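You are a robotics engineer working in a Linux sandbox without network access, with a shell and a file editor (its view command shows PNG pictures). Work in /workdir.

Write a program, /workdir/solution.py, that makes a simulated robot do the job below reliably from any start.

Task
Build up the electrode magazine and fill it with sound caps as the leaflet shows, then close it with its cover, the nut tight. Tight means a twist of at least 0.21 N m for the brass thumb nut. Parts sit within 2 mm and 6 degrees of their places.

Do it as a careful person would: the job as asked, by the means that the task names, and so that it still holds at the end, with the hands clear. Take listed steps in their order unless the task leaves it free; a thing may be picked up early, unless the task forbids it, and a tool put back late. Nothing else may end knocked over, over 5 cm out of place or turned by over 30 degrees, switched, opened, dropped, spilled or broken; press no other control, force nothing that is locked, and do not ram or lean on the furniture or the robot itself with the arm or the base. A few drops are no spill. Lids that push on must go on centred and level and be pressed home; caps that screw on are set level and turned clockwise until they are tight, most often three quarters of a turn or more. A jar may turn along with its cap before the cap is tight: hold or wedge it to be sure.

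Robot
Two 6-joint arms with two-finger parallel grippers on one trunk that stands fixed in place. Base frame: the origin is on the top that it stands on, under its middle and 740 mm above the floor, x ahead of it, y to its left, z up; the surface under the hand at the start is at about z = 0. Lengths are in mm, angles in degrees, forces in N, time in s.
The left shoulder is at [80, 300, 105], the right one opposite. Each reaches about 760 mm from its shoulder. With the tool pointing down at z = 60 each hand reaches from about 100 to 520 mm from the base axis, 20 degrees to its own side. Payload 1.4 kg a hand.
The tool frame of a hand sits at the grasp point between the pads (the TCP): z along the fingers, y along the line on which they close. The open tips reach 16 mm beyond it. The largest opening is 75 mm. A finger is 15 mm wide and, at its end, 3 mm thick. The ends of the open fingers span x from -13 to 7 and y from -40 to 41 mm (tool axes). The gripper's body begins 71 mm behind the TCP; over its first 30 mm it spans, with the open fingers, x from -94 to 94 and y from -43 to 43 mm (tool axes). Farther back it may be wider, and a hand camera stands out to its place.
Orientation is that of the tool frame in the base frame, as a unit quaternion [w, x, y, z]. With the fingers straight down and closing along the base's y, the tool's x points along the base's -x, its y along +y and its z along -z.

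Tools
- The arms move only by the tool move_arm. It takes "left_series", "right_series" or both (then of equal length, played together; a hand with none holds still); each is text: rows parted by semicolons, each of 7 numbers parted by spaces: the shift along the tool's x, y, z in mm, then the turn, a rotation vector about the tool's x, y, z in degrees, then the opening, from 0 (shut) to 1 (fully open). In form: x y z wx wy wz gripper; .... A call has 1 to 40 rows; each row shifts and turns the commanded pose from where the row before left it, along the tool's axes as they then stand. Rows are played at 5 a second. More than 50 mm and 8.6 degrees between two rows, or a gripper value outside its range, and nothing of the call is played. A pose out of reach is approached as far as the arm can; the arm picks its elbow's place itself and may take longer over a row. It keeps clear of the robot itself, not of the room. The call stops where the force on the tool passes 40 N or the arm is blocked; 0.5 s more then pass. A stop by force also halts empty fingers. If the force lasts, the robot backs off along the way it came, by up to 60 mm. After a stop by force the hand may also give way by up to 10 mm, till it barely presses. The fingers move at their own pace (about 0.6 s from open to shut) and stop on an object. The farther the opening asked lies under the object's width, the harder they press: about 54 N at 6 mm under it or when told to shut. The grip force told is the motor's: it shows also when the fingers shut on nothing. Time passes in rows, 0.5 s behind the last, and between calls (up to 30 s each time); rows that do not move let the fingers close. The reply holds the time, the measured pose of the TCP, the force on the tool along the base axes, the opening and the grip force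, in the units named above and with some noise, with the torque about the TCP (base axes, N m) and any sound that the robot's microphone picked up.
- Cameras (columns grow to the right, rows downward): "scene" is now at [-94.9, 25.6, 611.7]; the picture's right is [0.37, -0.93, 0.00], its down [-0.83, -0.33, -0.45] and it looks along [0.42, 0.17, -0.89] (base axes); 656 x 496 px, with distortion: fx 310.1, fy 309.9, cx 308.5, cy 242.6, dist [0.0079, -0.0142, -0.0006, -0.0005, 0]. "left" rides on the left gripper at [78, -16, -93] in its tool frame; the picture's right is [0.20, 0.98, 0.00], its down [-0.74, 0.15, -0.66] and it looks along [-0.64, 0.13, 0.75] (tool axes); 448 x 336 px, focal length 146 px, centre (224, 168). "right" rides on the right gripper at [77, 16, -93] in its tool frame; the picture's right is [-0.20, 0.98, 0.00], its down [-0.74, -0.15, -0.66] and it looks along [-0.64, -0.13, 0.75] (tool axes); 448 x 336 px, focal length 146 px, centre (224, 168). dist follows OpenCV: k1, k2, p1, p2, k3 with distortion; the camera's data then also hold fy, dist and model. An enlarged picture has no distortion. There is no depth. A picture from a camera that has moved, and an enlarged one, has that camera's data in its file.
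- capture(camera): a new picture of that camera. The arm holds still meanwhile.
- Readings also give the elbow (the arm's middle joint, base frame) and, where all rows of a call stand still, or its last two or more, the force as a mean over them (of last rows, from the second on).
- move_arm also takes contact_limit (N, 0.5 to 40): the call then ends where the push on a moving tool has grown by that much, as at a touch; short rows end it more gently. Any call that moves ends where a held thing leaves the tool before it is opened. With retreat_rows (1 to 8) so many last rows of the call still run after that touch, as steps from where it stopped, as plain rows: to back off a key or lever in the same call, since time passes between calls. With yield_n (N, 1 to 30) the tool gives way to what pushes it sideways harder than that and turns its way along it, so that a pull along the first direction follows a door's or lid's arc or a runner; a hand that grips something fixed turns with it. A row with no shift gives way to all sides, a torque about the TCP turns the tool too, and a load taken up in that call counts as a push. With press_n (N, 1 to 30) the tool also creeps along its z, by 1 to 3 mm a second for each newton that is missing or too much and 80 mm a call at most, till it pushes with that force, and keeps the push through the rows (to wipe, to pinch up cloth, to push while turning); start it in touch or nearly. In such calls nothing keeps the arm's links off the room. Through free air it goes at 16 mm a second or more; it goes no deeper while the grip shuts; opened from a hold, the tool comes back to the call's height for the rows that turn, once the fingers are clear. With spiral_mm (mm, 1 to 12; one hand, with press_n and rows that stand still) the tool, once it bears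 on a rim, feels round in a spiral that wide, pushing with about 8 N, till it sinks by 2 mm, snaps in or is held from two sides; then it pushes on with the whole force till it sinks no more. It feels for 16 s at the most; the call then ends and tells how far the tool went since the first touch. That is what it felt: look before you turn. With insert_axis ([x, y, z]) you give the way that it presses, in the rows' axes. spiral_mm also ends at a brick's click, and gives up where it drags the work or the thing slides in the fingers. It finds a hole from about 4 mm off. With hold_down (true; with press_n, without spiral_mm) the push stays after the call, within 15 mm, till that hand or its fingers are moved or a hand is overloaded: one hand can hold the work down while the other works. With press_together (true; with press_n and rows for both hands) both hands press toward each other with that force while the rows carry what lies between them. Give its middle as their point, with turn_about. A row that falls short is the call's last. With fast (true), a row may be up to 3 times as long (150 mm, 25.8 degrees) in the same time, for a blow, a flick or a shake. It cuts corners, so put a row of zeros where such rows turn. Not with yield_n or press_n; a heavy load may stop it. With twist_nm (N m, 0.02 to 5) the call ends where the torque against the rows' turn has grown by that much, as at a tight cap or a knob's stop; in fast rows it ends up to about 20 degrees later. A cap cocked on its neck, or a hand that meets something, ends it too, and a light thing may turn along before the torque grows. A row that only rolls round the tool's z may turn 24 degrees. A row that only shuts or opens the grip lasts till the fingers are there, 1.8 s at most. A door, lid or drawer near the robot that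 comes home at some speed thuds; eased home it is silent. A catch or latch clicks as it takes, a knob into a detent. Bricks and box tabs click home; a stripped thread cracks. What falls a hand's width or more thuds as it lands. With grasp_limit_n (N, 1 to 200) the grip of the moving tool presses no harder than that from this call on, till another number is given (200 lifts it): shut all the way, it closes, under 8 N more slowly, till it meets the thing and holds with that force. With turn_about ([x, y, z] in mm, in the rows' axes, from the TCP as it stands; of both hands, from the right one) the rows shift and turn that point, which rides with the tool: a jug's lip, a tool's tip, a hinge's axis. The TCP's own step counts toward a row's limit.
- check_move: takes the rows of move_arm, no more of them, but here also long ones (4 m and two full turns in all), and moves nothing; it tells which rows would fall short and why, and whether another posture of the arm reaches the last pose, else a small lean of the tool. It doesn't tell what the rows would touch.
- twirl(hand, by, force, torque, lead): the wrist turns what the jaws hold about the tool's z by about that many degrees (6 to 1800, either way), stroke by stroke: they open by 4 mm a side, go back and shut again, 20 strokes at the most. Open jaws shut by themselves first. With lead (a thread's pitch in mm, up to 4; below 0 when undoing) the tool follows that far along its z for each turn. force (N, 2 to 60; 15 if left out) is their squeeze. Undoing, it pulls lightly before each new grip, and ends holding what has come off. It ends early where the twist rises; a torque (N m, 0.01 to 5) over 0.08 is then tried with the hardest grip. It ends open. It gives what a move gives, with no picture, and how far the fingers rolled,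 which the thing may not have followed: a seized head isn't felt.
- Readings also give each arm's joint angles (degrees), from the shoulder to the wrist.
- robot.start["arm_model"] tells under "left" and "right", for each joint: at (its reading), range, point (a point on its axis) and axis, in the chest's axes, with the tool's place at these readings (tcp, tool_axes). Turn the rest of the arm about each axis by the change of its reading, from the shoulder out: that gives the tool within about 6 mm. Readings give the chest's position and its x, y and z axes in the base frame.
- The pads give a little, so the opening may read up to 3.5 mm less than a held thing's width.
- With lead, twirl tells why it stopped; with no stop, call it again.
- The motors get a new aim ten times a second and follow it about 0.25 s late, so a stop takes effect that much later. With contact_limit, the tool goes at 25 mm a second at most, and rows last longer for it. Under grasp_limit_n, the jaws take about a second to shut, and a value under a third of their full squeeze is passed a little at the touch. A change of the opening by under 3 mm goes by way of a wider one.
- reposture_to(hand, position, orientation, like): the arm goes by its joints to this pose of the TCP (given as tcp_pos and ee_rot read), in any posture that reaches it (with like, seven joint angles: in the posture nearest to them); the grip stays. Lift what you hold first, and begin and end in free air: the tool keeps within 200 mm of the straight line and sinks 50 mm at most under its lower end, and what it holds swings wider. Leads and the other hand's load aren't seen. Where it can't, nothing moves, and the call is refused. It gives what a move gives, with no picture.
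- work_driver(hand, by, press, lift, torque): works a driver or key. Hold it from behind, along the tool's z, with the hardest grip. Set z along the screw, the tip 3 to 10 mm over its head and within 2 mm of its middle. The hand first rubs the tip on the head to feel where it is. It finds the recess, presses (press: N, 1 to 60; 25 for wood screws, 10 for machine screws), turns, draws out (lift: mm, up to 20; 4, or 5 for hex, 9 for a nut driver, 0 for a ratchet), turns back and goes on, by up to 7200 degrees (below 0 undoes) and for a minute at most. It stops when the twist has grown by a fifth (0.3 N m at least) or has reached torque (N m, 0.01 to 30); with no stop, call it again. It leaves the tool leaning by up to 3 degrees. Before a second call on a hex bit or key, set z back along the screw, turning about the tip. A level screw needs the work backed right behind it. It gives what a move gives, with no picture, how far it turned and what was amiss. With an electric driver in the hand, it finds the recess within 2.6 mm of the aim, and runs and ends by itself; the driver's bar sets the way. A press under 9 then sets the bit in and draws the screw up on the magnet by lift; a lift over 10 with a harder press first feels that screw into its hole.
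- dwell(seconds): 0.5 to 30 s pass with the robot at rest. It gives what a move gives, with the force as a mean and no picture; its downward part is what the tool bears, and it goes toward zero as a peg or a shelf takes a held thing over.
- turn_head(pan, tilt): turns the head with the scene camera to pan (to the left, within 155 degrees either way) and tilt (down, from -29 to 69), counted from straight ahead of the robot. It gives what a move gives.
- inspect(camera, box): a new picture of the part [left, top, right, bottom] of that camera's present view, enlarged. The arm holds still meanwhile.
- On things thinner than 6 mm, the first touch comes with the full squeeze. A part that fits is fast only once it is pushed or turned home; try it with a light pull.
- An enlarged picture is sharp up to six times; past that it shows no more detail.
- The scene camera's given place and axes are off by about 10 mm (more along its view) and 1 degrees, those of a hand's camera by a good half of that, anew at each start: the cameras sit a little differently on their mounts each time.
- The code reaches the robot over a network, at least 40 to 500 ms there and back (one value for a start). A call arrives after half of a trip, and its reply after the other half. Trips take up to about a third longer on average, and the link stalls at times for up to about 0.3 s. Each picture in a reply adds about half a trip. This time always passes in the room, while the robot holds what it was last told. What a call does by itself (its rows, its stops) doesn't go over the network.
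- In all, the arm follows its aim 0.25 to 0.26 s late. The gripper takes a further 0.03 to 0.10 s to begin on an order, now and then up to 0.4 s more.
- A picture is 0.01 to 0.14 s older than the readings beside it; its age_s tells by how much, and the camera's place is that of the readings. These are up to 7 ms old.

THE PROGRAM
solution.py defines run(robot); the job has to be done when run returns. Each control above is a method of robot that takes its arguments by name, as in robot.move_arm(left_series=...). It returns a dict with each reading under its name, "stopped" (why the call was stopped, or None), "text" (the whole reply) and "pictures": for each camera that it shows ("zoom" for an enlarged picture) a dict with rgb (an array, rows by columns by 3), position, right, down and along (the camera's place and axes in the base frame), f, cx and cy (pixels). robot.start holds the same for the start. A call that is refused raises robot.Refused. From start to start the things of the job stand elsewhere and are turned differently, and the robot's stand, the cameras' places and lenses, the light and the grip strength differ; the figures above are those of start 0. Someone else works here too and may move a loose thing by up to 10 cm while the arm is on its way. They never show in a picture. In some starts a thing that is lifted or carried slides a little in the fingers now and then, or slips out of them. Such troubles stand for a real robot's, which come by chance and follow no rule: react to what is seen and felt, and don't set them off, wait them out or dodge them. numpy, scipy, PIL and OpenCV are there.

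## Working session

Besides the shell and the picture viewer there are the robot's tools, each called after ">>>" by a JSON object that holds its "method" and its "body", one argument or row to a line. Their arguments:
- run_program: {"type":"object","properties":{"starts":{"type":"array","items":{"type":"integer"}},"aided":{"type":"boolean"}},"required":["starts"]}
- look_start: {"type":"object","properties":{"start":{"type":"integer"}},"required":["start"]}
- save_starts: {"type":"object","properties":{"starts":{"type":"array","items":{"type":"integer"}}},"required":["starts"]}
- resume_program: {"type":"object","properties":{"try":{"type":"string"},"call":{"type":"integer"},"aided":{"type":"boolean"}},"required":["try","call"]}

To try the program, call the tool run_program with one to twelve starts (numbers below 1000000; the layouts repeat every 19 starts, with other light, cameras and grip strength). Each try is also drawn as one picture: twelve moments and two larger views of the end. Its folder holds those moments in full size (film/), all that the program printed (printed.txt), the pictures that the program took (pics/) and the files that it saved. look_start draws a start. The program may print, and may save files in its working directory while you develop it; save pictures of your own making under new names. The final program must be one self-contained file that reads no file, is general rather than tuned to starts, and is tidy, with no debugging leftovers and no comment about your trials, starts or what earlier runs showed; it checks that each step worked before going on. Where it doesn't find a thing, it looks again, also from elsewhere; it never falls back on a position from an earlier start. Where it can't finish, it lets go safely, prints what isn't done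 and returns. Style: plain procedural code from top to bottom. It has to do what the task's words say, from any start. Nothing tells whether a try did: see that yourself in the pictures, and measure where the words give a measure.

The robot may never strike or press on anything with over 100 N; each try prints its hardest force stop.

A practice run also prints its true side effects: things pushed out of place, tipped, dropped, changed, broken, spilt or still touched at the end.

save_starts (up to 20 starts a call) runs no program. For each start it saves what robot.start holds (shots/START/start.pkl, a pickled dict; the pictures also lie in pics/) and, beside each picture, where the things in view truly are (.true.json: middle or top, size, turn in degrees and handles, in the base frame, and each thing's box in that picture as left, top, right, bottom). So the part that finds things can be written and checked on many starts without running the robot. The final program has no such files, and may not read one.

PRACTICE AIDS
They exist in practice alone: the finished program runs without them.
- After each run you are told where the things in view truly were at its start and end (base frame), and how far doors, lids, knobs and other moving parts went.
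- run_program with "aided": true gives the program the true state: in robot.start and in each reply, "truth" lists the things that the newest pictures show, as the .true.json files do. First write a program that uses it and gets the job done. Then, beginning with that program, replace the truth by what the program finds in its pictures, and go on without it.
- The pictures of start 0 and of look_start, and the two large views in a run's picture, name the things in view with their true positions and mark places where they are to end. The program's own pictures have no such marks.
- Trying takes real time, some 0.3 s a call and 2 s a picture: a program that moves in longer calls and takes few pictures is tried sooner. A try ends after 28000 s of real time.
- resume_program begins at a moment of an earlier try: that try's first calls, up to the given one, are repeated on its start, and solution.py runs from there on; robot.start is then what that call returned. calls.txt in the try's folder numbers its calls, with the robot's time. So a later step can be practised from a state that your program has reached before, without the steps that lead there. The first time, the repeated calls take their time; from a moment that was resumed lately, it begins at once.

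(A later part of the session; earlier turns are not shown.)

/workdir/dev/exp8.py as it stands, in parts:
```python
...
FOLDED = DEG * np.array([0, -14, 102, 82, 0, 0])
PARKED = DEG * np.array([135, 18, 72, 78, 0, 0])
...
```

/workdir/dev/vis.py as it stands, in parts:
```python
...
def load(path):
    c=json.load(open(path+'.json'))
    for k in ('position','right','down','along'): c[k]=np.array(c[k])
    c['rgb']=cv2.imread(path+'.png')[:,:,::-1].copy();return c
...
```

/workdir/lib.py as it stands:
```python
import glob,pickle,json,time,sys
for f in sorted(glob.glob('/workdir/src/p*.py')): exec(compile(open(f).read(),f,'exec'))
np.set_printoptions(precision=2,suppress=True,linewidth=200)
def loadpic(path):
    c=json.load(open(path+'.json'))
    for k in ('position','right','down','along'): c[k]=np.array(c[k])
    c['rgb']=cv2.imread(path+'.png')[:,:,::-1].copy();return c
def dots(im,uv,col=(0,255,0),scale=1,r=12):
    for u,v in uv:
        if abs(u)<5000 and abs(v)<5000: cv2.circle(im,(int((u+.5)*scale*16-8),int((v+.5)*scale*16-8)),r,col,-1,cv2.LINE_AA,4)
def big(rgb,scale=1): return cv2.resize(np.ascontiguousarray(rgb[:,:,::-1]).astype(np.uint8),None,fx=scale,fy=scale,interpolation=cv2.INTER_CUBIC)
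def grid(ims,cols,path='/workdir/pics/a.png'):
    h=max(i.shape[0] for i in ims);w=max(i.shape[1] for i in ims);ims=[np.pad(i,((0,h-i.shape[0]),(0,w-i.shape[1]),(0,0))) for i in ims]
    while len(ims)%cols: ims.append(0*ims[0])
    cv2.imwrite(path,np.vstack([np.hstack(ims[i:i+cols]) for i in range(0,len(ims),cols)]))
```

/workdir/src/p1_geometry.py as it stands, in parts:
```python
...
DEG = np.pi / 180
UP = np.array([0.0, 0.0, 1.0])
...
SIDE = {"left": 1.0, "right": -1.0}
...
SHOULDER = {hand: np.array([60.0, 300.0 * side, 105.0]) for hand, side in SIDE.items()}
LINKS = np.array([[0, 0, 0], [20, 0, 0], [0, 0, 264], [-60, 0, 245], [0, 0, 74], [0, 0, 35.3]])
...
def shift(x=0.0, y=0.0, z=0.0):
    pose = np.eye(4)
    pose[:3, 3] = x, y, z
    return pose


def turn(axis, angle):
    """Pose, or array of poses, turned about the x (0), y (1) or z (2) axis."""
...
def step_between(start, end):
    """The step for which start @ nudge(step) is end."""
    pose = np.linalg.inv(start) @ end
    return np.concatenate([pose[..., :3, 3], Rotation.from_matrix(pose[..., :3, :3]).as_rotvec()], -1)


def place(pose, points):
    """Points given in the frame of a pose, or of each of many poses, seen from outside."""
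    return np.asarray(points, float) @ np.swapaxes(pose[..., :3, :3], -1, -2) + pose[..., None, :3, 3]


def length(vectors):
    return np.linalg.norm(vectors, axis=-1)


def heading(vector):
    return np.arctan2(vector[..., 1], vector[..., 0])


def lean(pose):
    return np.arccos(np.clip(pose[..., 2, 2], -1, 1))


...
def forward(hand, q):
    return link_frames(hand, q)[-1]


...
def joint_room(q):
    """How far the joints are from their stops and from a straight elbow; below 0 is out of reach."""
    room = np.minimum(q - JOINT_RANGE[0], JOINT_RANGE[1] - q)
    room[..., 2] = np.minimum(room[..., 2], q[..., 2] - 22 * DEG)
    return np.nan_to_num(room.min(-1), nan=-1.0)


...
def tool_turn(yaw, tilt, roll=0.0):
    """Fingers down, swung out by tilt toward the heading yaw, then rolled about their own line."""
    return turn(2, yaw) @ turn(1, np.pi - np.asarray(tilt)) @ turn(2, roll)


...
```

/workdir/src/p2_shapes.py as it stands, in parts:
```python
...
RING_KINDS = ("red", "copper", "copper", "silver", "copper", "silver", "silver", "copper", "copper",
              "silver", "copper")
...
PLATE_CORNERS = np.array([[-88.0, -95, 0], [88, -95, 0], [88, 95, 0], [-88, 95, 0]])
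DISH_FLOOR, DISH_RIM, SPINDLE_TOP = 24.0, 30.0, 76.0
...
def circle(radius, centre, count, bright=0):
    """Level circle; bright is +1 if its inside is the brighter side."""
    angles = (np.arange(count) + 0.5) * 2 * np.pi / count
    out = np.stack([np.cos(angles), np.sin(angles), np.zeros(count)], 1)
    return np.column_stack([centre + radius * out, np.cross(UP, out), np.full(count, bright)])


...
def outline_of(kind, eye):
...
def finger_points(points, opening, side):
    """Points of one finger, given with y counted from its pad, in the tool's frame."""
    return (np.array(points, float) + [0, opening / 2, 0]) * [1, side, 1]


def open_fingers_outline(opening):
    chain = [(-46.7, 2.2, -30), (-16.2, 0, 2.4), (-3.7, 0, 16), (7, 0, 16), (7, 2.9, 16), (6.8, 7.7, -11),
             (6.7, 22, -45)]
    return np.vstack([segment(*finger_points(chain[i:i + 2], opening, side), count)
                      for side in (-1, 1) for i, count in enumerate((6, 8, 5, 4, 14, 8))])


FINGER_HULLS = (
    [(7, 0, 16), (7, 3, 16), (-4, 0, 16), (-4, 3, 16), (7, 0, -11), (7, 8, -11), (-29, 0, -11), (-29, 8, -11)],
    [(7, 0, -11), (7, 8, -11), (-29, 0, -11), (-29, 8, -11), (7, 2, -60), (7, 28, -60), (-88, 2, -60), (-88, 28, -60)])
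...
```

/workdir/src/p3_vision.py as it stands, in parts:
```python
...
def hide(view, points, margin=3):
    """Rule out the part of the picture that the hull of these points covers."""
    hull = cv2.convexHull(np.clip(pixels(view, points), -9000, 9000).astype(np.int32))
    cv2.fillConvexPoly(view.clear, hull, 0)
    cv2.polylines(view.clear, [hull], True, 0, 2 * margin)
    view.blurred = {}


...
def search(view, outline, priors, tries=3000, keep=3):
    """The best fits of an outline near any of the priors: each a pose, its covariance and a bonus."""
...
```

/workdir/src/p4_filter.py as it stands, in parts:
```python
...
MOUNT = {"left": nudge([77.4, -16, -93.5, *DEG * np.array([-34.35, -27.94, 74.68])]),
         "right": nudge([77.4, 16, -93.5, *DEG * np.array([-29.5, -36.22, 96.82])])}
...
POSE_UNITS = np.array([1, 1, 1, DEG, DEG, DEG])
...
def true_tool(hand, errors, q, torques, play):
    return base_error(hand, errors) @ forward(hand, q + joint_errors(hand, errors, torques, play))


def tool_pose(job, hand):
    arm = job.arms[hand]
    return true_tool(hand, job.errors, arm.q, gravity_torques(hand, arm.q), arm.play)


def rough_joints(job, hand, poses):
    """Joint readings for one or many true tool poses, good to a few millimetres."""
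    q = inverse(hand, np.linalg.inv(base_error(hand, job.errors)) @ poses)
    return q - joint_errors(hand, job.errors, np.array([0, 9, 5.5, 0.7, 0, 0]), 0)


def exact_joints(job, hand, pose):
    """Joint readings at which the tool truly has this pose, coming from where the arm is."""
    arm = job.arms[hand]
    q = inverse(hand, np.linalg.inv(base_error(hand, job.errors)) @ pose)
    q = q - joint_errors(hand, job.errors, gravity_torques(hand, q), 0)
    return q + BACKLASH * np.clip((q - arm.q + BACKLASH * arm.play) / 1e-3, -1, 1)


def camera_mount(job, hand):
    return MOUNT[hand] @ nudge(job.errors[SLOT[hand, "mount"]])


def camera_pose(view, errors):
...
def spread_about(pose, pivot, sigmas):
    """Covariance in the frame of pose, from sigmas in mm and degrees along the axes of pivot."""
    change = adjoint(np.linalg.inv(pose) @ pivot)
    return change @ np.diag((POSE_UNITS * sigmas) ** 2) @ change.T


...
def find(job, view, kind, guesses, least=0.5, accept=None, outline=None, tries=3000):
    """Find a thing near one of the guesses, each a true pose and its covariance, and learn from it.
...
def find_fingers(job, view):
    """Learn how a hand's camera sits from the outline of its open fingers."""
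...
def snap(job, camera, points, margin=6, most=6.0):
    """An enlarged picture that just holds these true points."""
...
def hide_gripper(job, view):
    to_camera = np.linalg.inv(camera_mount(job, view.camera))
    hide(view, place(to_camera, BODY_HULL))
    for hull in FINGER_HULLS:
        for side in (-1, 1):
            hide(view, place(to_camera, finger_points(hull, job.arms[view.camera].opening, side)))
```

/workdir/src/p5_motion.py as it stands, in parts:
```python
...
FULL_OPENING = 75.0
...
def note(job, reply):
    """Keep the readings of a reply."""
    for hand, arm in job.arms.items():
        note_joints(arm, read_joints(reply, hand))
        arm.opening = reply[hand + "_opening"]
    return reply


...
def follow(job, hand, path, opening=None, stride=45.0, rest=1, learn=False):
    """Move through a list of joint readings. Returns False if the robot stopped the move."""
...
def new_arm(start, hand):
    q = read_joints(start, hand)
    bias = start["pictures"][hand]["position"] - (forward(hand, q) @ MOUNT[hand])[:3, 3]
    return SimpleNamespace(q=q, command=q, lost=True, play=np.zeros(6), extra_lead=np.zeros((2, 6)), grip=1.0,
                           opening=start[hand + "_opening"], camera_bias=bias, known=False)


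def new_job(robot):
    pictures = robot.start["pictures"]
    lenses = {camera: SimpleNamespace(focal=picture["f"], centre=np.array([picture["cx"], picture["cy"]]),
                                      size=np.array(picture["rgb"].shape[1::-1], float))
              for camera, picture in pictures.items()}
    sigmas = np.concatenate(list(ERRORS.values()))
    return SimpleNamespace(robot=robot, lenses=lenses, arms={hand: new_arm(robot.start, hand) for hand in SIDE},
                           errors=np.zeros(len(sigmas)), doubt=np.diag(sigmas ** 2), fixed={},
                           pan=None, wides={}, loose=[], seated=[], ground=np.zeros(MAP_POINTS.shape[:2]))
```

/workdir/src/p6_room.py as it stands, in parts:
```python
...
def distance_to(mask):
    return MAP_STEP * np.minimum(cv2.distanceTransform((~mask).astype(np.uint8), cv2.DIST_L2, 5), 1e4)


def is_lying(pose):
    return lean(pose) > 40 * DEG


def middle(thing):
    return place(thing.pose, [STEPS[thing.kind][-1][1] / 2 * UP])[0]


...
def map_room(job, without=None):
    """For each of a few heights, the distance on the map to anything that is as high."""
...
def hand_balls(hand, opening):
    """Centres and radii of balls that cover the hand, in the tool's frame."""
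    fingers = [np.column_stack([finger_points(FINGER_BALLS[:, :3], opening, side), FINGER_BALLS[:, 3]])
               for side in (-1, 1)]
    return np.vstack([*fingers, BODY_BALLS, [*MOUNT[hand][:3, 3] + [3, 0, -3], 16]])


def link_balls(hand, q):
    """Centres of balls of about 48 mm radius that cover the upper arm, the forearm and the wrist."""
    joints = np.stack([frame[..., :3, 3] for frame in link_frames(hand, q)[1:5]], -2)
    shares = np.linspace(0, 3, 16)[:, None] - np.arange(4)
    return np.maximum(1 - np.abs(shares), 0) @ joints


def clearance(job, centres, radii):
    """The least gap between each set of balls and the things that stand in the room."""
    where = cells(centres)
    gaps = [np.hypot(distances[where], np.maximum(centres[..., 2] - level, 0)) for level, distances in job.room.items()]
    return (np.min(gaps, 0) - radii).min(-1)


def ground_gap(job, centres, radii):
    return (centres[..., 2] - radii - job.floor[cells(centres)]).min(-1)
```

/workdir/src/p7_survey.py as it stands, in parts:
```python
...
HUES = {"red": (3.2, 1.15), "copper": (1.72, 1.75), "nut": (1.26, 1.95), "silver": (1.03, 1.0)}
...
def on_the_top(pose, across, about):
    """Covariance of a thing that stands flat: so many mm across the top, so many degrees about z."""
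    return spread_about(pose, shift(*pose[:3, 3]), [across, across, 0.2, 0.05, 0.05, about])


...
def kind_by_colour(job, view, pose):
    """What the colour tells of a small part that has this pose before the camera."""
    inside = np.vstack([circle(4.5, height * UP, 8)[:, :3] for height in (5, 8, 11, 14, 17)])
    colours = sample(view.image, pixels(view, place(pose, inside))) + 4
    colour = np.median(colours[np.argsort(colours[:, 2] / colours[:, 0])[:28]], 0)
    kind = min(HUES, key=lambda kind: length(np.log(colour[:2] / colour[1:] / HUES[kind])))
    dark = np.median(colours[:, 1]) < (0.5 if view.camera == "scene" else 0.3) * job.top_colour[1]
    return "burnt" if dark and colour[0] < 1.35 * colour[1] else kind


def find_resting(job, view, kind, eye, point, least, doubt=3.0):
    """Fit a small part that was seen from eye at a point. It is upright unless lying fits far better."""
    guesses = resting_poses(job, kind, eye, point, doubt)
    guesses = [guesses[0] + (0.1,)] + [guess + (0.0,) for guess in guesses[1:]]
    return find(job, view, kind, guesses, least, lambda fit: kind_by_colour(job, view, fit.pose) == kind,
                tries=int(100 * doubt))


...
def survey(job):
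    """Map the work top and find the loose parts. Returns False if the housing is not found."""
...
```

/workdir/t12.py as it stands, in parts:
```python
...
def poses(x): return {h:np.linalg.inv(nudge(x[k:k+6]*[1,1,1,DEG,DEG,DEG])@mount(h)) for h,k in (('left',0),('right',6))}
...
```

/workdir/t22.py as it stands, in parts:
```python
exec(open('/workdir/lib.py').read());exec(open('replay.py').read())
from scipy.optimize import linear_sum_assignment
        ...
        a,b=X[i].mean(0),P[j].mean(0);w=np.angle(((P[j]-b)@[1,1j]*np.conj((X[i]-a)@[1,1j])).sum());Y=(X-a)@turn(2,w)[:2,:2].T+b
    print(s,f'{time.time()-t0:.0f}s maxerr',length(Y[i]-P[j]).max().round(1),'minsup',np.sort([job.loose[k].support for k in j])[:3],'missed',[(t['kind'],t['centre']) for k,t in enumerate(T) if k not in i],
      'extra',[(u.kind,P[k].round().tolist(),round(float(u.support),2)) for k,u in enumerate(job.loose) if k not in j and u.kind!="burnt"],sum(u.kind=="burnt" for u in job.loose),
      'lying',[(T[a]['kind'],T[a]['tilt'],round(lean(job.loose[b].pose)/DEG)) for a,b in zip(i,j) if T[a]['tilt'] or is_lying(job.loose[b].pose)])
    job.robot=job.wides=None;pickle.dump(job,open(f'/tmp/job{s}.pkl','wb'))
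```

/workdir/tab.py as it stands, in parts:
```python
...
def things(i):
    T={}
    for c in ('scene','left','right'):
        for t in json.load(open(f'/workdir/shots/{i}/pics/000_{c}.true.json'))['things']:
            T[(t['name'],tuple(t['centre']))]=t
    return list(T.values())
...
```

```bash
cd /workdir; sed -i 's/colours\[:, 0\])\[:28\]\]/colours[:, 0])[:16]]/' src/p7_survey.py
cat > src/p8_plan.py <<'E'


# ---------------------------------------------------------------------------------------------
# Planning. A hold is the pose of a part in the tool's frame.
# ---------------------------------------------------------------------------------------------

WIDTH = {"copper": 16, "silver": 16, "red": 19, "nut": 32, "cover": 32, "carrier": 36}
GRIP_HEIGHT = {"copper": 7, "silver": 7, "red": 11.5, "nut": 7.5, "cover": 6, "carrier": 12}
ENTRY = {"copper": 9, "silver": 9, "red": 9, "nut": 11, "cover": 27, "carrier": 52}
PAD = np.array([0.0, 0.0, 11.0])
GRASP_GAP, RELEASE_GAP, HOVER = 13, 8, 45
TILTS = [(tilt, 0) for tilt in (0, -10, -20, -30, 8, 16, 24, 31, 37, 42, 46, 50)]
FAR_TILTS = [(tilt, side * roll) for side in (-1, 1)
             for tilt, roll in ((52, 8), (54, 14), (56, 20), (58, 26), (61, 32), (64, 39), (68, 47))]


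def lifted(hand, poses, rise):
    """Tool poses raised straight up, or, far out, swung up about the shoulder."""
    out = poses[..., :3, 3] - SHOULDER[hand]
    reach = length(out[..., :2])
    pivot = shift(*SHOULDER[hand]) @ turn(2, heading(out)) @ shift(*LINKS[1])
    swung = pivot @ turn(1, -rise / reach) @ np.linalg.inv(pivot) @ poses
    return np.where(np.asarray(reach > 490)[..., None, None], swung, shift(z=rise) @ poses)


def pose_costs(job, hand, poses, opening, rises):
    """How awkward each tool pose and the way up from it are; infinite if they can't be done."""
    balls = hand_balls(hand, opening)
    costs, good = np.full(len(poses), np.inf), np.arange(len(poses))
    room, gap = np.full((2, len(poses)), np.inf)
    for rise in rises[::-1]:
        tools = lifted(hand, poses[good], rise)
        q = rough_joints(job, hand, tools)
        room[good] = np.minimum(room[good], joint_room(q) / DEG)
        reached = room[good] > 1.5
        good, q, centres = good[reached], q[reached], place(tools[reached], balls[:, :3])
        above = ground_gap(job, centres, balls[:, 3] + 2 * (balls[:, 3] > 10))
        gap[good] = np.min([gap[good], clearance(job, centres, balls[:, 3] + 3 * (balls[:, 3] > 10)), 3 * above,
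                            clearance(job, link_balls(hand, q)[:, 5:], 48)], 0)
        good = good[gap[good] > 0.5]
    costs[good] = 20 / (room[good] + 3) + 16 / (gap[good] + 0.5)
    return costs


def squared_hold(hold, kind):
    """A hold as the shut fingers make it: centred between the pads and in line with them."""
    upright = turn(1, np.arctan2(hold[0, 2], hold[2, 2]))
    if kind == "carrier":
        upright = upright @ turn(2, heading((np.linalg.inv(upright) @ hold)[:3, 0]))
    return shift(*place(hold, [12 * UP])[0] * [1, 0, 1]) @ upright @ shift(z=-12)


def grasp_poses(hand, thing):
    """Tool poses in which a part might be gripped, with a cost of each."""
    kind, pose = thing.kind, thing.pose
    if is_lying(pose):
        yaws, tilts = heading(pose[:3, 2]) + np.array([0, np.pi]), [(tilt, 0) for tilt in range(-35, 51, 5)]
        centre = place(pose, [(16 if kind == "red" else 9.5) * UP])[0]
        lowest = centre[2] - 5
    else:
        yaws = heading(pose[:3, 3] - SHOULDER[hand]) + DEG * np.arange(0, 360, 10)
        tilts = TILTS + FAR_TILTS * (kind != "carrier")
        centre, lowest = pose[:3, 3], pose[2, 3] + GRIP_HEIGHT[kind]
    yaw, tilt, roll = np.array([(yaw, *DEG * np.array(pair)) for yaw in yaws for pair in tilts]).T
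    tools = tool_turn(yaw, tilt, roll)
    tips = np.vstack([finger_points(FINGER_HULLS[0][:4], WIDTH[kind] + GRASP_GAP, side) for side in (-1, 1)])
    tools[:, :2, 3] = centre[:2] - tools[:, :2, :3] @ PAD
    tools[:, 2, 3] = lowest - place(tools, tips)[..., 2].min(1) - np.minimum(12 * np.abs(roll), 4 - (kind == "cover") * 3)
    return tools, (tilt / (25 * DEG)) ** 2 * (not is_lying(pose)) + np.abs(roll) / (2 * DEG)


def seat_options(job, hand, kind, hold, seat):
    """Poses of a part on its seat that the hand can bring about, with their costs."""
    if abs(np.arctan2(hold[0, 2], -hold[2, 2])) > (4 if kind == "nut" else 33) * DEG:
        return seat[None], np.array([np.inf])
    goals = seat @ turn(2, DEG * np.arange(0, 1 if kind == "carrier" else 360, 15))
    tools = goals @ np.linalg.inv(hold)
    costs = pose_costs(job, hand, tools, WIDTH[kind] + RELEASE_GAP, (2, 15, ENTRY[kind] + 18))
    return goals, costs + np.nan_to_num(rough_joints(job, hand, tools)[:, 5]) ** 2


def free_spots(job, thing, server):
    """Places on the plain top where a part may be set down, with a cost of each."""
    gaps = np.min([distance_to(~job.plain), *job.room.values()], 0) - STEPS[thing.kind][0][0]
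    points, gaps = MAP_POINTS[::12, ::12].reshape(-1, 3), gaps[::12, ::12].ravel()
    reach = length((points - SHOULDER[server])[:, :2])
    costs = (100 / np.clip(gaps, 1, 70) + np.maximum(np.abs(reach - 310) - 80, 0) / 12
             + length(points - job.fixed["housing"][:3, 3]) / 300)
    usable = (gaps > 12) & (points[:, 0] > 90) & (length(points - thing.pose[:3, 3] * [1, 1, 0]) > 60 * (not is_lying(thing.pose)))
    return points[usable], costs[usable]


def relay_options(job, hand, thing, hold, spots):
    """Poses in which a held part can be set down on its foot, upright or nearly, with their costs."""
    points, spot_costs = spots
    spot_costs = spot_costs + np.maximum(length((points - SHOULDER[hand])[:, :2]) - 560, 0) / 10
    best = np.argsort(spot_costs)[:120:6]
    leans = [0] if thing.kind == "carrier" else [0, -8, 8, -15, 15, -21, 21]
    index, yaw, tip = (grid.ravel() for grid in np.meshgrid(best, DEG * np.arange(0, 360, 20), DEG * np.array(leans)))
    goals = turn(2, yaw) @ turn(1, tip)
    goals[:, :3, 3] = points[index] + np.outer(STEPS[thing.kind][0][0] * np.abs(np.sin(tip)), UP)
    tilts = np.pi - lean(goals @ np.linalg.inv(hold))
    costs = spot_costs[index] + (tip / (7 * DEG)) ** 2
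    possible = tilts < 53 * DEG
    goals, costs = goals[possible], costs[possible]
    return goals, costs + pose_costs(job, hand, goals @ np.linalg.inv(hold), WIDTH[thing.kind] + RELEASE_GAP, (0, HOVER))


def plan_grasp(job, thing, seat):
    """The hand and tool pose with which to take a part: for its seat if possible, else for a relay."""
    map_room(job, thing)
    server = min(SIDE, key=lambda hand: length(seat[:3, 3] - SHOULDER[hand]))
    spots, grasps, plans = free_spots(job, thing, server), [], []
    for hand in SIDE:
        tools, costs = grasp_poses(hand, thing)
        costs += pose_costs(job, hand, tools, WIDTH[thing.kind] + GRASP_GAP, (0, 15, HOVER))
        costs += [5 * sum(length(step_between(tool, failed) / POSE_UNITS) < 25 for failed in job.failed_grasps)
                  for tool in tools]
        grasps += [(costs[index], hand, tools[index]) for index in np.flatnonzero(costs < np.inf)]
    tried = set()
    for cost, hand, tool in sorted(grasps, key=lambda grasp: grasp[0]):
        hold = squared_hold(np.linalg.inv(tool) @ thing.pose, thing.kind)
        alike = (hand, *np.round(hold[:3, :3], 2).ravel())
        if alike in tried or (plans and cost > min(plan[0] for plan in plans)):
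            continue
        tried.add(alike)
        onward = seat_options(job, hand, thing.kind, hold, seat)[1].min()
        if onward == np.inf and len(spots[0]) and (not plans or cost + 14 < min(plan[0] for plan in plans)):
            onward = 12 + relay_options(job, hand, thing, hold, spots)[1].min(initial=np.inf)
        if onward < np.inf:
            plans.append((cost + onward + 1.5 * (hand != server), hand, tool))
    return min(plans, key=lambda plan: plan[0])[1:] if plans else None


def held_balls(job, hand):
    arm = job.arms[hand]
    if arm.part is None:
        return np.zeros((0, 4))
    radius = STEPS[arm.part.kind][0][0]
    rim = np.vstack([circle(share * (radius - 6), 6 * UP, 16)[:, :3] for share in (0.5, 1)])
    return np.column_stack([place(hold_of(job, hand), rim), np.full(len(rim), 7)])


def hold_of(job, hand):
    return camera_mount(job, hand) @ job.arms[hand].seen


def path_gap(job, hand, path):
    """The least gap to things along a path of joint readings, counted larger near its ends."""
    arm = job.arms[hand]
    q = np.vstack([np.linspace(a, b, 30) for a, b in zip([arm.q] + path, path)])
    tools = true_tool(hand, job.errors, q, np.array([0, 9, 5.5, 0.7, 0, 0]), 0)
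    balls = np.vstack([hand_balls(hand, max(arm.opening, arm.grip * FULL_OPENING)), held_balls(job, hand)])
    centres = place(tools, balls[:, :3])
    gaps = np.min([clearance(job, centres, balls[:, 3]), ground_gap(job, centres, balls[:, 3]),
                   clearance(job, link_balls(hand, q)[:, 5:], 48)], 0)
    from_ends = np.minimum(*(length(tools[:, :3, 3] - tools[end, :3, 3]) for end in (0, -1)))
    return (gaps + np.maximum(16 - from_ends / 2, 0)).min()


def raised_joints(hand, q, rise):
    reach = length((forward(hand, q)[:3, 3] - SHOULDER[hand])[:2])
    return q - rise / max(reach, 250) * np.eye(6)[1]


def folded_joints(q):
    return FOLDED + q * [1, 0, 0, 0, 0, 0]


def travel(job, hand, goal, opening=None):
    """Go to joint readings by the simplest way that keeps clear of things."""
    q = job.arms[hand].q
    paths = [[goal]] + [[raised_joints(hand, q, rise), raised_joints(hand, goal, rise), goal] for rise in (45, 90)]
    paths += [[raised_joints(hand, q, 60), folded_joints(q), folded_joints(goal), raised_joints(hand, goal, 60), goal]]
    if job.arms[hand].parked:
        paths = [paths[-1][1:]]
    job.arms[hand].parked = False
    gaps = [min(path_gap(job, hand, path), 18) - 0.1 * index for index, path in enumerate(paths)]
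    return follow(job, hand, paths[int(np.argmax(gaps))], opening, rest=2)


def park(job, hand):
    arm = job.arms[hand]
    if not arm.parked:
        goal = PARKED * [SIDE[hand], 1, 1, 1, 1, 1]
        arm.parked = follow(job, hand, [raised_joints(hand, arm.q, 60), folded_joints(arm.q), folded_joints(goal), goal])
    return arm.parked
E
cat > src/p9_handle.py <<'E'


# ---------------------------------------------------------------------------------------------
# Looking with a hand's camera, picking up, setting down and putting in
# ---------------------------------------------------------------------------------------------

def body_points(kind, pose):
    """Points round a part, each step of it in its own array."""
    bottoms = [0] + [top for _, top in STEPS[kind]]
    return [place(pose, np.vstack([circle(radius, height * UP, 20)[:, :3] for height in (bottom, top)]))
            for (radius, top), bottom in zip(STEPS[kind], bottoms)]


def look(job, hand, points, margin=8):
    view = snap(job, hand, points, margin)
    hide_gripper(job, view)
    return view


def look_at_magazine(job, hand, view=None, tries=3000):
    """Measure where the hand is against the housing, or against the carrier once that is in."""
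    arm = job.arms[hand]
    name = "carrier" if "carrier" in job.fixed else "housing"
    extent = circle(72, 8 * UP, 16)[:, :3] if name == "carrier" else np.vstack([PLATE_CORNERS, SPINDLE_TOP * UP])
    view = view or look(job, hand, place(job.fixed[name], extent), 8 if arm.known else 40)
    to_camera = np.linalg.inv(camera_pose(view, job.errors))
    in_front = [(thing.kind, to_camera @ thing.pose) for thing in job.seated if thing.kind in RING_KINDS]
    for kind, pose in in_front:
        hide(view, place(pose, np.vstack([circle(STEPS[kind][0][0], z * UP, 12)[:, :3] for z in (9, 21)])), 2)
    if arm.part is not None:
        for points in body_points(arm.part.kind, arm.seen)[arm.part.kind == "cover":]:
            hide(view, points)
    return find(job, view, name, None, 0.35, tries=tries)


def calibrate(job, hand):
    """Learn an arm's errors from its fingers and from views of the magazine out of unlike postures."""
    arm, centre = job.arms[hand], job.fixed["housing"][:3, 3] + 25 * UP
    yaw, tilt, roll, distance = (grid.ravel() for grid in np.meshgrid(
        heading(centre - SHOULDER[hand]) + DEG * np.arange(-60, 61, 20), DEG * np.arange(-10, 46, 11),
        DEG * np.array([-50, 0, 50]), (210, 260, 330)))
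    tools = tool_turn(yaw, tilt, roll)
    tools[:, :3, 3] = centre - tools[:, :3, :3] @ MOUNT[hand][:3, 3] - distance[:, None] * (tools[:, :3, :3] @ [-0.24, 0, 0.97])
    map_room(job)
    balls, q = hand_balls(hand, FULL_OPENING), rough_joints(job, hand, tools)
    usable = (joint_room(q) > 6 * DEG) & (clearance(job, place(tools, balls[:, :3]), balls[:, 3]) > 45)
    q, distance = q[usable], distance[usable]
    worth, seen = -np.abs(q[:, 4:]).sum(1) - np.abs(distance - 260) / 100, []
    for _ in range(10):
        goal = q[np.argmax(worth)]
        if not travel(job, hand, goal, FULL_OPENING):
            return False
        if not seen:
            find_fingers(job, snap(job, hand, place(tool_pose(job, hand), open_fingers_outline(FULL_OPENING)[:, :3]), 10))
        seen.append((goal, look_at_magazine(job, hand, tries=3000 if arm.known else 15000) is not None))
        arm.known = sum(found for _, found in seen) >= 2
        if sum(found for _, found in seen) >= 6:
            break
        worth = np.min([length((q - other) * [2, 2, 2, 1, 1, 0.6]) for other, _ in seen], 0) - distance / 400
    return arm.known


def look_at_part(job, hand, thing, doubt):
    """Measure a loose part anew. With a large doubt, whether it stands or lies is asked anew too."""
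    view = look(job, hand, np.vstack(body_points(thing.kind, thing.pose) + [middle(thing) + 3 * doubt * np.array(
        [[1, 1, 0], [1, -1, 0], [-1, 1, 0], [-1, -1, 0]])]))
    if thing.kind in RING_KINDS and doubt > 2:
        fit = find_resting(job, view, thing.kind, job.head[:3, 3], middle(thing), 0.35, doubt)
    else:
        spread = on_the_top(thing.pose, doubt, 1.5 if thing.kind == "carrier" else 0.01)
        if is_lying(thing.pose):
            centre = shift(*middle(thing)) @ turn(2, heading(thing.pose[:3, 2]))
            spread = spread_about(thing.pose, centre, [doubt, doubt, 0.7, 0.01, 4, 4])
        fit = find(job, view, thing.kind, [(thing.pose, spread)], 0.35,
                   lambda fit: thing.kind not in HUES or kind_by_colour(job, view, fit.pose) == thing.kind)
    if fit:
        thing.pose = fit.found
    return fit


def look_at_held(job, hand, doubt=1.0):
    """Measure how the held part sits before the hand's camera."""
    arm, hold = job.arms[hand], hold_of(job, hand)
    kind = arm.part.kind
    view = look(job, hand, np.vstack(body_points(kind, tool_pose(job, hand) @ hold)), 6)
    sigmas = np.array([1.3, 0.5, 1.3, 0.7, 2.5, 0.7]) * doubt
    spread = spread_about(hold, shift(*PAD), sigmas)
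    fits = search(view, lambda eye: outline_of(kind, eye), [(arm.seen, spread, 0)])
    if fits and fits[0].support > 0.3:
        arm.seen = fits[0].pose
    return fits[0] if fits and fits[0].support > 0.3 else None


def is_holding(job, hand):
    arm = job.arms[hand]
    return -4.5 < arm.opening - WIDTH[arm.part.kind] < 5


def move_tool(job, hand, pose, rises, opening=None, stride=15.0):
    """Move through a tool pose raised by each of some heights."""
    path = [exact_joints(job, hand, lifted(hand, pose, rise)) for rise in rises]
    return joint_room(np.array(path)).min() > -2 * DEG and follow(job, hand, path, opening, stride, 2, True)


def pick(job, hand, thing, grasp):
    """Take a part with a planned tool pose. Tells 'held', 'moved' (plan anew) or 'lost'."""
    arm, planned, opening = job.arms[hand], thing.pose, WIDTH[thing.kind] + GRASP_GAP
    if not travel(job, hand, rough_joints(job, hand, lifted(hand, grasp, HOVER)), opening + 20):
        return "lost"
    if not look_at_part(job, hand, thing, 6):
        return "lost"
    if is_lying(planned) != is_lying(thing.pose) or np.abs(planned - thing.pose)[:3, 2].max() > 0.3:
        return "moved"
    if length((planned - thing.pose)[:3, 3]) > 12:
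        return "moved"
    for rises in ((30, 16), (8, 0), (0,), (0,)):
        twist = heading(thing.pose[:3, 2]) - heading(planned[:3, 2]) if is_lying(planned) else 0.0
        tool = shift(*place(thing.pose, [10 * UP])[0]) @ turn(2, twist) @ shift(*-place(planned, [10 * UP])[0]) @ grasp
        miss = step_between(tool, tool_pose(job, hand))[:3]
        if np.all(np.abs(miss) < [1.5, 2.5, 1.5]):
            break
        if not move_tool(job, hand, tool, rises, opening) or not look_at_part(job, hand, thing, 2):
            move_tool(job, hand, tool, (HOVER,))
            return "lost"
    arm.part = thing
    arm.seen = np.linalg.inv(camera_mount(job, hand)) @ squared_hold(np.linalg.inv(tool_pose(job, hand)) @ thing.pose, thing.kind)
    job.loose.remove(thing)
    follow(job, hand, [], 0.0, rest=2)
    if is_holding(job, hand) and move_tool(job, hand, tool, (12, HOVER)) and is_holding(job, hand):
        if look_at_held(job, hand, 1.5):
            return "held"
    return "lost"


def let_go(job, hand, rise=HOVER):
    arm = job.arms[hand]
    opening = WIDTH[arm.part.kind] + RELEASE_GAP
    follow(job, hand, [], opening, rest=2)
    arm.part = None
    return move_tool(job, hand, tool_pose(job, hand), (12, 25, rise))


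def set_down(job, hand, seat):
    """Set the held part on a free place from where it is easier to take."""
    arm = job.arms[hand]
    thing, hold = arm.part, hold_of(job, hand)
    server = min(SIDE, key=lambda hand: length(seat[:3, 3] - SHOULDER[hand]))
    if thing.kind != "carrier":
        hold = hold @ turn(2, -heading(hold[1, :3]) + np.pi / 2).T
    goals, costs = relay_options(job, hand, thing, hold, free_spots(job, thing, server))
    if not np.isfinite(costs).any():
        return False
    goal = goals[np.argmin(costs)]
    tool = goal @ np.linalg.inv(hold)
    if not (travel(job, hand, rough_joints(job, hand, lifted(hand, tool, HOVER)))
            and move_tool(job, hand, tool, (20, 8, -0.5))):
        return False
    thing.pose = shift(*goal[:2, 3]) @ turn(2, heading(goal[:3, 0]))
    job.loose.append(thing)
    return let_go(job, hand)


def put_in(job, hand, goal_of):
    """Lower the held part into its seat and let go of it there."""
    arm = job.arms[hand]
    kind = arm.part.kind
    entry, short = ENTRY[kind], 3.0 if kind in ("copper", "silver") else 0.0

    def tool():
        return goal_of() @ np.linalg.inv(hold_of(job, hand))

    def miss():
        return (tool_pose(job, hand) @ hold_of(job, hand) - goal_of())[:3, 3]

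    if not travel(job, hand, rough_joints(job, hand, lifted(hand, tool(), entry + 18))):
        return False
    for attempt in range(4):
        look_at_magazine(job, hand)
        if not look_at_held(job, hand):
            return False
        move_tool(job, hand, tool(), (entry + 9, entry + 3))
        look_at_magazine(job, hand)
        job.note("entry", miss())
        move_tool(job, hand, tool(), np.linspace(entry, short, 2 + entry // 15), stride=5 if entry < 15 else 9)
        look_at_magazine(job, hand)
        look_at_held(job, hand)
        job.note("down", miss())
        if miss()[2] < short + 3:
            return True
        move_tool(job, hand, tool(), (entry + 12,))
    return False
E
python3 - <<'E'
p='/workdir/src/p5_motion.py';s=open(p).read()
s=s.replace("camera_bias=bias, known=False)","camera_bias=bias, known=False, parked=False,\n                           part=None, seen=None)").replace("pan=None, wides={},","pan=None, wides={}, failed_grasps=[],")
open(p,'w').write(s)
E
cat > t26.py <<'E'
exec(open('/workdir/lib.py').read())
import warnings;warnings.simplefilter('error')
for s in map(int,sys.argv[1:]):
    job=pickle.load(open(f'/tmp/job{s}.pkl','rb'));job.failed_grasps=[];H=job.fixed['housing'];out=[];t0=time.time()
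    for t in job.loose:
        if t.kind=='burnt': continue
        seat=H@shift(z={'cover':49,'nut':76}.get(t.kind,24))
        if t.kind in RING_KINDS: seat=seat@shift(58,0,0)
        p=plan_grasp(job,t,seat)
        if p is None: out.append(f'{t.kind[:3]} NONE {t.pose[:2,3]}');continue
        h,T=p;hold=squared_hold(np.linalg.inv(T)@t.pose,t.kind);d=np.isfinite(seat_options(job,h,t.kind,hold,seat)[1].min())
        out.append(f"{t.kind[:3]}:{h[0]}{180-lean(T)/DEG:.0f}/{np.arcsin(T[2,1])/DEG:.0f}{'' if d else 'R'}")
    print(s,' '.join(out).replace('/0','').replace('/-0',''),f'{time.time()-t0:.0f}s')
E
(python3 t26.py 0 1 2 4 6 > /tmp/a.txt 2>&1 &  python3 t26.py 7 8 9 10 12 > /tmp/b.txt 2>&1; wait; cat /tmp/a.txt /tmp/b.txt)
```

```text
Exception ignored in: <_io.FileIO name='/tmp/job0.pkl' mode='rb' closefd=True>
Traceback (most recent call last):
  File "/workdir/t26.py", line 4, in <module>
    job=pickle.load(open(f'/tmp/job{s}.pkl','rb'));job.failed_grasps=[];H=job.fixed['housing'];out=[];t0=time.time()
ResourceWarning: unclosed file <_io.BufferedReader name='/tmp/job0.pkl'>
Exception ignored in: <_io.FileIO name='/tmp/job1.pkl' mode='rb' closefd=True>
Traceback (most recent call last):
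  File "/workdir/t26.py", line 4, in <module>
    job=pickle.load(open(f'/tmp/job{s}.pkl','rb'));job.failed_grasps=[];H=job.fixed['housing'];out=[];t0=time.time()
ResourceWarning: unclosed file <_io.BufferedReader name='/tmp/job1.pkl'>
Exception ignored in: <_io.FileIO name='/tmp/job2.pkl' mode='rb' closefd=True>
Traceback (most recent call last):
  File "/workdir/t26.py", line 4, in <module>
    job=pickle.load(open(f'/tmp/job{s}.pkl','rb'));job.failed_grasps=[];H=job.fixed['housing'];out=[];t0=time.time()
ResourceWarning: unclosed file <_io.BufferedReader name='/tmp/job2.pkl'>
Exception ignored in: <_io.FileIO name='/tmp/job4.pkl' mode='rb' closefd=True>
Traceback (most recent call last):
  File "/workdir/t26.py", line 4, in <module>
    job=pickle.load(open(f'/tmp/job{s}.pkl','rb'));job.failed_grasps=[];H=job.fixed['housing'];out=[];t0=time.time()
ResourceWarning: unclosed file <_io.BufferedReader name='/tmp/job4.pkl'>
Exception ignored in: <_io.FileIO name='/tmp/job6.pkl' mode='rb' closefd=True>
Traceback (most recent call last):
  File "/workdir/t26.py", line 4, in <module>
    job=pickle.load(open(f'/tmp/job{s}.pkl','rb'));job.failed_grasps=[];H=job.fixed['housing'];out=[];t0=time.time()
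ResourceWarning: unclosed file <_io.BufferedReader name='/tmp/job6.pkl'>
0 cov:l16 car:l8 cop:l24 cop:l16 cop:l31 cop:l8 cop:l24 cop:l16 nut:l31R red:l8 sil:l16 sil:l16 sil:l16 sil:l16 2s
1 car:r8 cov:l24 cop:r16 cop:r16 cop:r8 cop:r16 cop:r16 cop:r16 sil:l45R sil:r16 red:r16 sil:r42R nut:r0 sil:r8 2s
2 car:r16 cov:r24 cop:r16 cop:r16 cop:r24 cop:r24 cop:r16 cop:r42R sil:r16 red:r8 sil:r16 nut:r0 sil:r16 sil:r16 2s
4 car:r8 cov:r24 cop:r16 cop:r8 cop:r16 cop:r24 cop:r16 cop:r64/34R red:r24 sil:r16 sil:r42R sil:r42R sil:r16 nut:r24R 2s
6 car:r16 cov:r16 cop:r16 cop:r16 cop:r24 cop:r16 cop:r31 cop:r37R red:r42R sil:r16 sil:r35R nut:r24R sil:r37R sil:r24 3s
Exception ignored in: <_io.FileIO name='/tmp/job7.pkl' mode='rb' closefd=True>
Traceback (most recent call last):
  File "/workdir/t26.py", line 4, in <module>
    job=pickle.load(open(f'/tmp/job{s}.pkl','rb'));job.failed_grasps=[];H=job.fixed['housing'];out=[];t0=time.time()
ResourceWarning: unclosed file <_io.BufferedReader name='/tmp/job7.pkl'>
Exception ignored in: <_io.FileIO name='/tmp/job8.pkl' mode='rb' closefd=True>
Traceback (most recent call last):
  File "/workdir/t26.py", line 4, in <module>
    job=pickle.load(open(f'/tmp/job{s}.pkl','rb'));job.failed_grasps=[];H=job.fixed['housing'];out=[];t0=time.time()
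ResourceWarning: unclosed file <_io.BufferedReader name='/tmp/job8.pkl'>
Exception ignored in: <_io.FileIO name='/tmp/job9.pkl' mode='rb' closefd=True>
Traceback (most recent call last):
  File "/workdir/t26.py", line 4, in <module>
    job=pickle.load(open(f'/tmp/job{s}.pkl','rb'));job.failed_grasps=[];H=job.fixed['housing'];out=[];t0=time.time()
ResourceWarning: unclosed file <_io.BufferedReader name='/tmp/job9.pkl'>
Exception ignored in: <_io.FileIO name='/tmp/job10.pkl' mode='rb' closefd=True>
Traceback (most recent call last):
  File "/workdir/t26.py", line 4, in <module>
    job=pickle.load(open(f'/tmp/job{s}.pkl','rb'));job.failed_grasps=[];H=job.fixed['housing'];out=[];t0=time.time()
ResourceWarning: unclosed file <_io.BufferedReader name='/tmp/job10.pkl'>
Exception ignored in: <_io.FileIO name='/tmp/job12.pkl' mode='rb' closefd=True>
Traceback (most recent call last):
  File "/workdir/t26.py", line 4, in <module>
    job=pickle.load(open(f'/tmp/job{s}.pkl','rb'));job.failed_grasps=[];H=job.fixed['housing'];out=[];t0=time.time()
ResourceWarning: unclosed file <_io.BufferedReader name='/tmp/job12.pkl'>
7 car:r0 cov:r16 cop:r16 cop:r16 cop:r16 cop:r16 cop:r24 cop:r46R red:r24 sil:r31 sil:r31 sil:r16 nut:r24R sil NONE [489.04 575.64] 3s
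8 car:r16 cov:l16R cop:r16 cop:r20 cop:r8 cop:r16 cop:r16 cop:r8 nut:r0 red:r16 sil:r16 sil:r16 sil:r8 sil:r40R 3s
9 car:l16 cov:l54/-11R cop:l8 cop:l8 cop:l31 cop:l24 cop:l24 sil:l8 cop:l30R nut:l16R sil:l24 sil:l16 sil:l16 cop:l30R 2s
10 car:l8 cov:l56/-16R cop:l16 cop:l24 cop:l16 cop:l20 cop:l16 cop:l24 nut:l0 sil:l16 red:l16 sil:l8 sil:l16 sil:l16 3s
12 car:l31 cov:l46R cop:l16 cop:l8 cop:l10 cop:l31 cop:l24 red:l16 cop NONE [469.16  72.04] sil:l31 sil:l16 sil:l16 nut:l0 sil NONE [ 758.12 -287.15] 2s
```

```bash
cd /workdir; ls; wc -l src/*.py
```

```text
__pycache__
build.sh
cal1.pkl
cal3.pkl
dev
housing.pkl
hviews.pkl
items.pkl
lib.py
pics
plot.py
prep.pkl
replay.py
runs
scenefix.pkl
sheet.py
shots
solution.py
src
start0
t1.py
t10.py
t11.py
t12.py
t13.py
t14.py
t15.py
t16.py
t17.py
t18.py
t19.py
t2.py
t20.py
t21.py
t22.py
t23.py
t24.py
t25.py
t26.py
t3.py
t4.py
t5.py
t6.py
t7.py
t8.py
t9.py
tab.py
  146 src/p1_geometry.py
  130 src/p2_shapes.py
  149 src/p3_vision.py
  181 src/p4_filter.py
  163 src/p5_motion.py
   94 src/p6_room.py
  282 src/p7_survey.py
  187 src/p8_plan.py
  191 src/p9_handle.py
 1523 total
```

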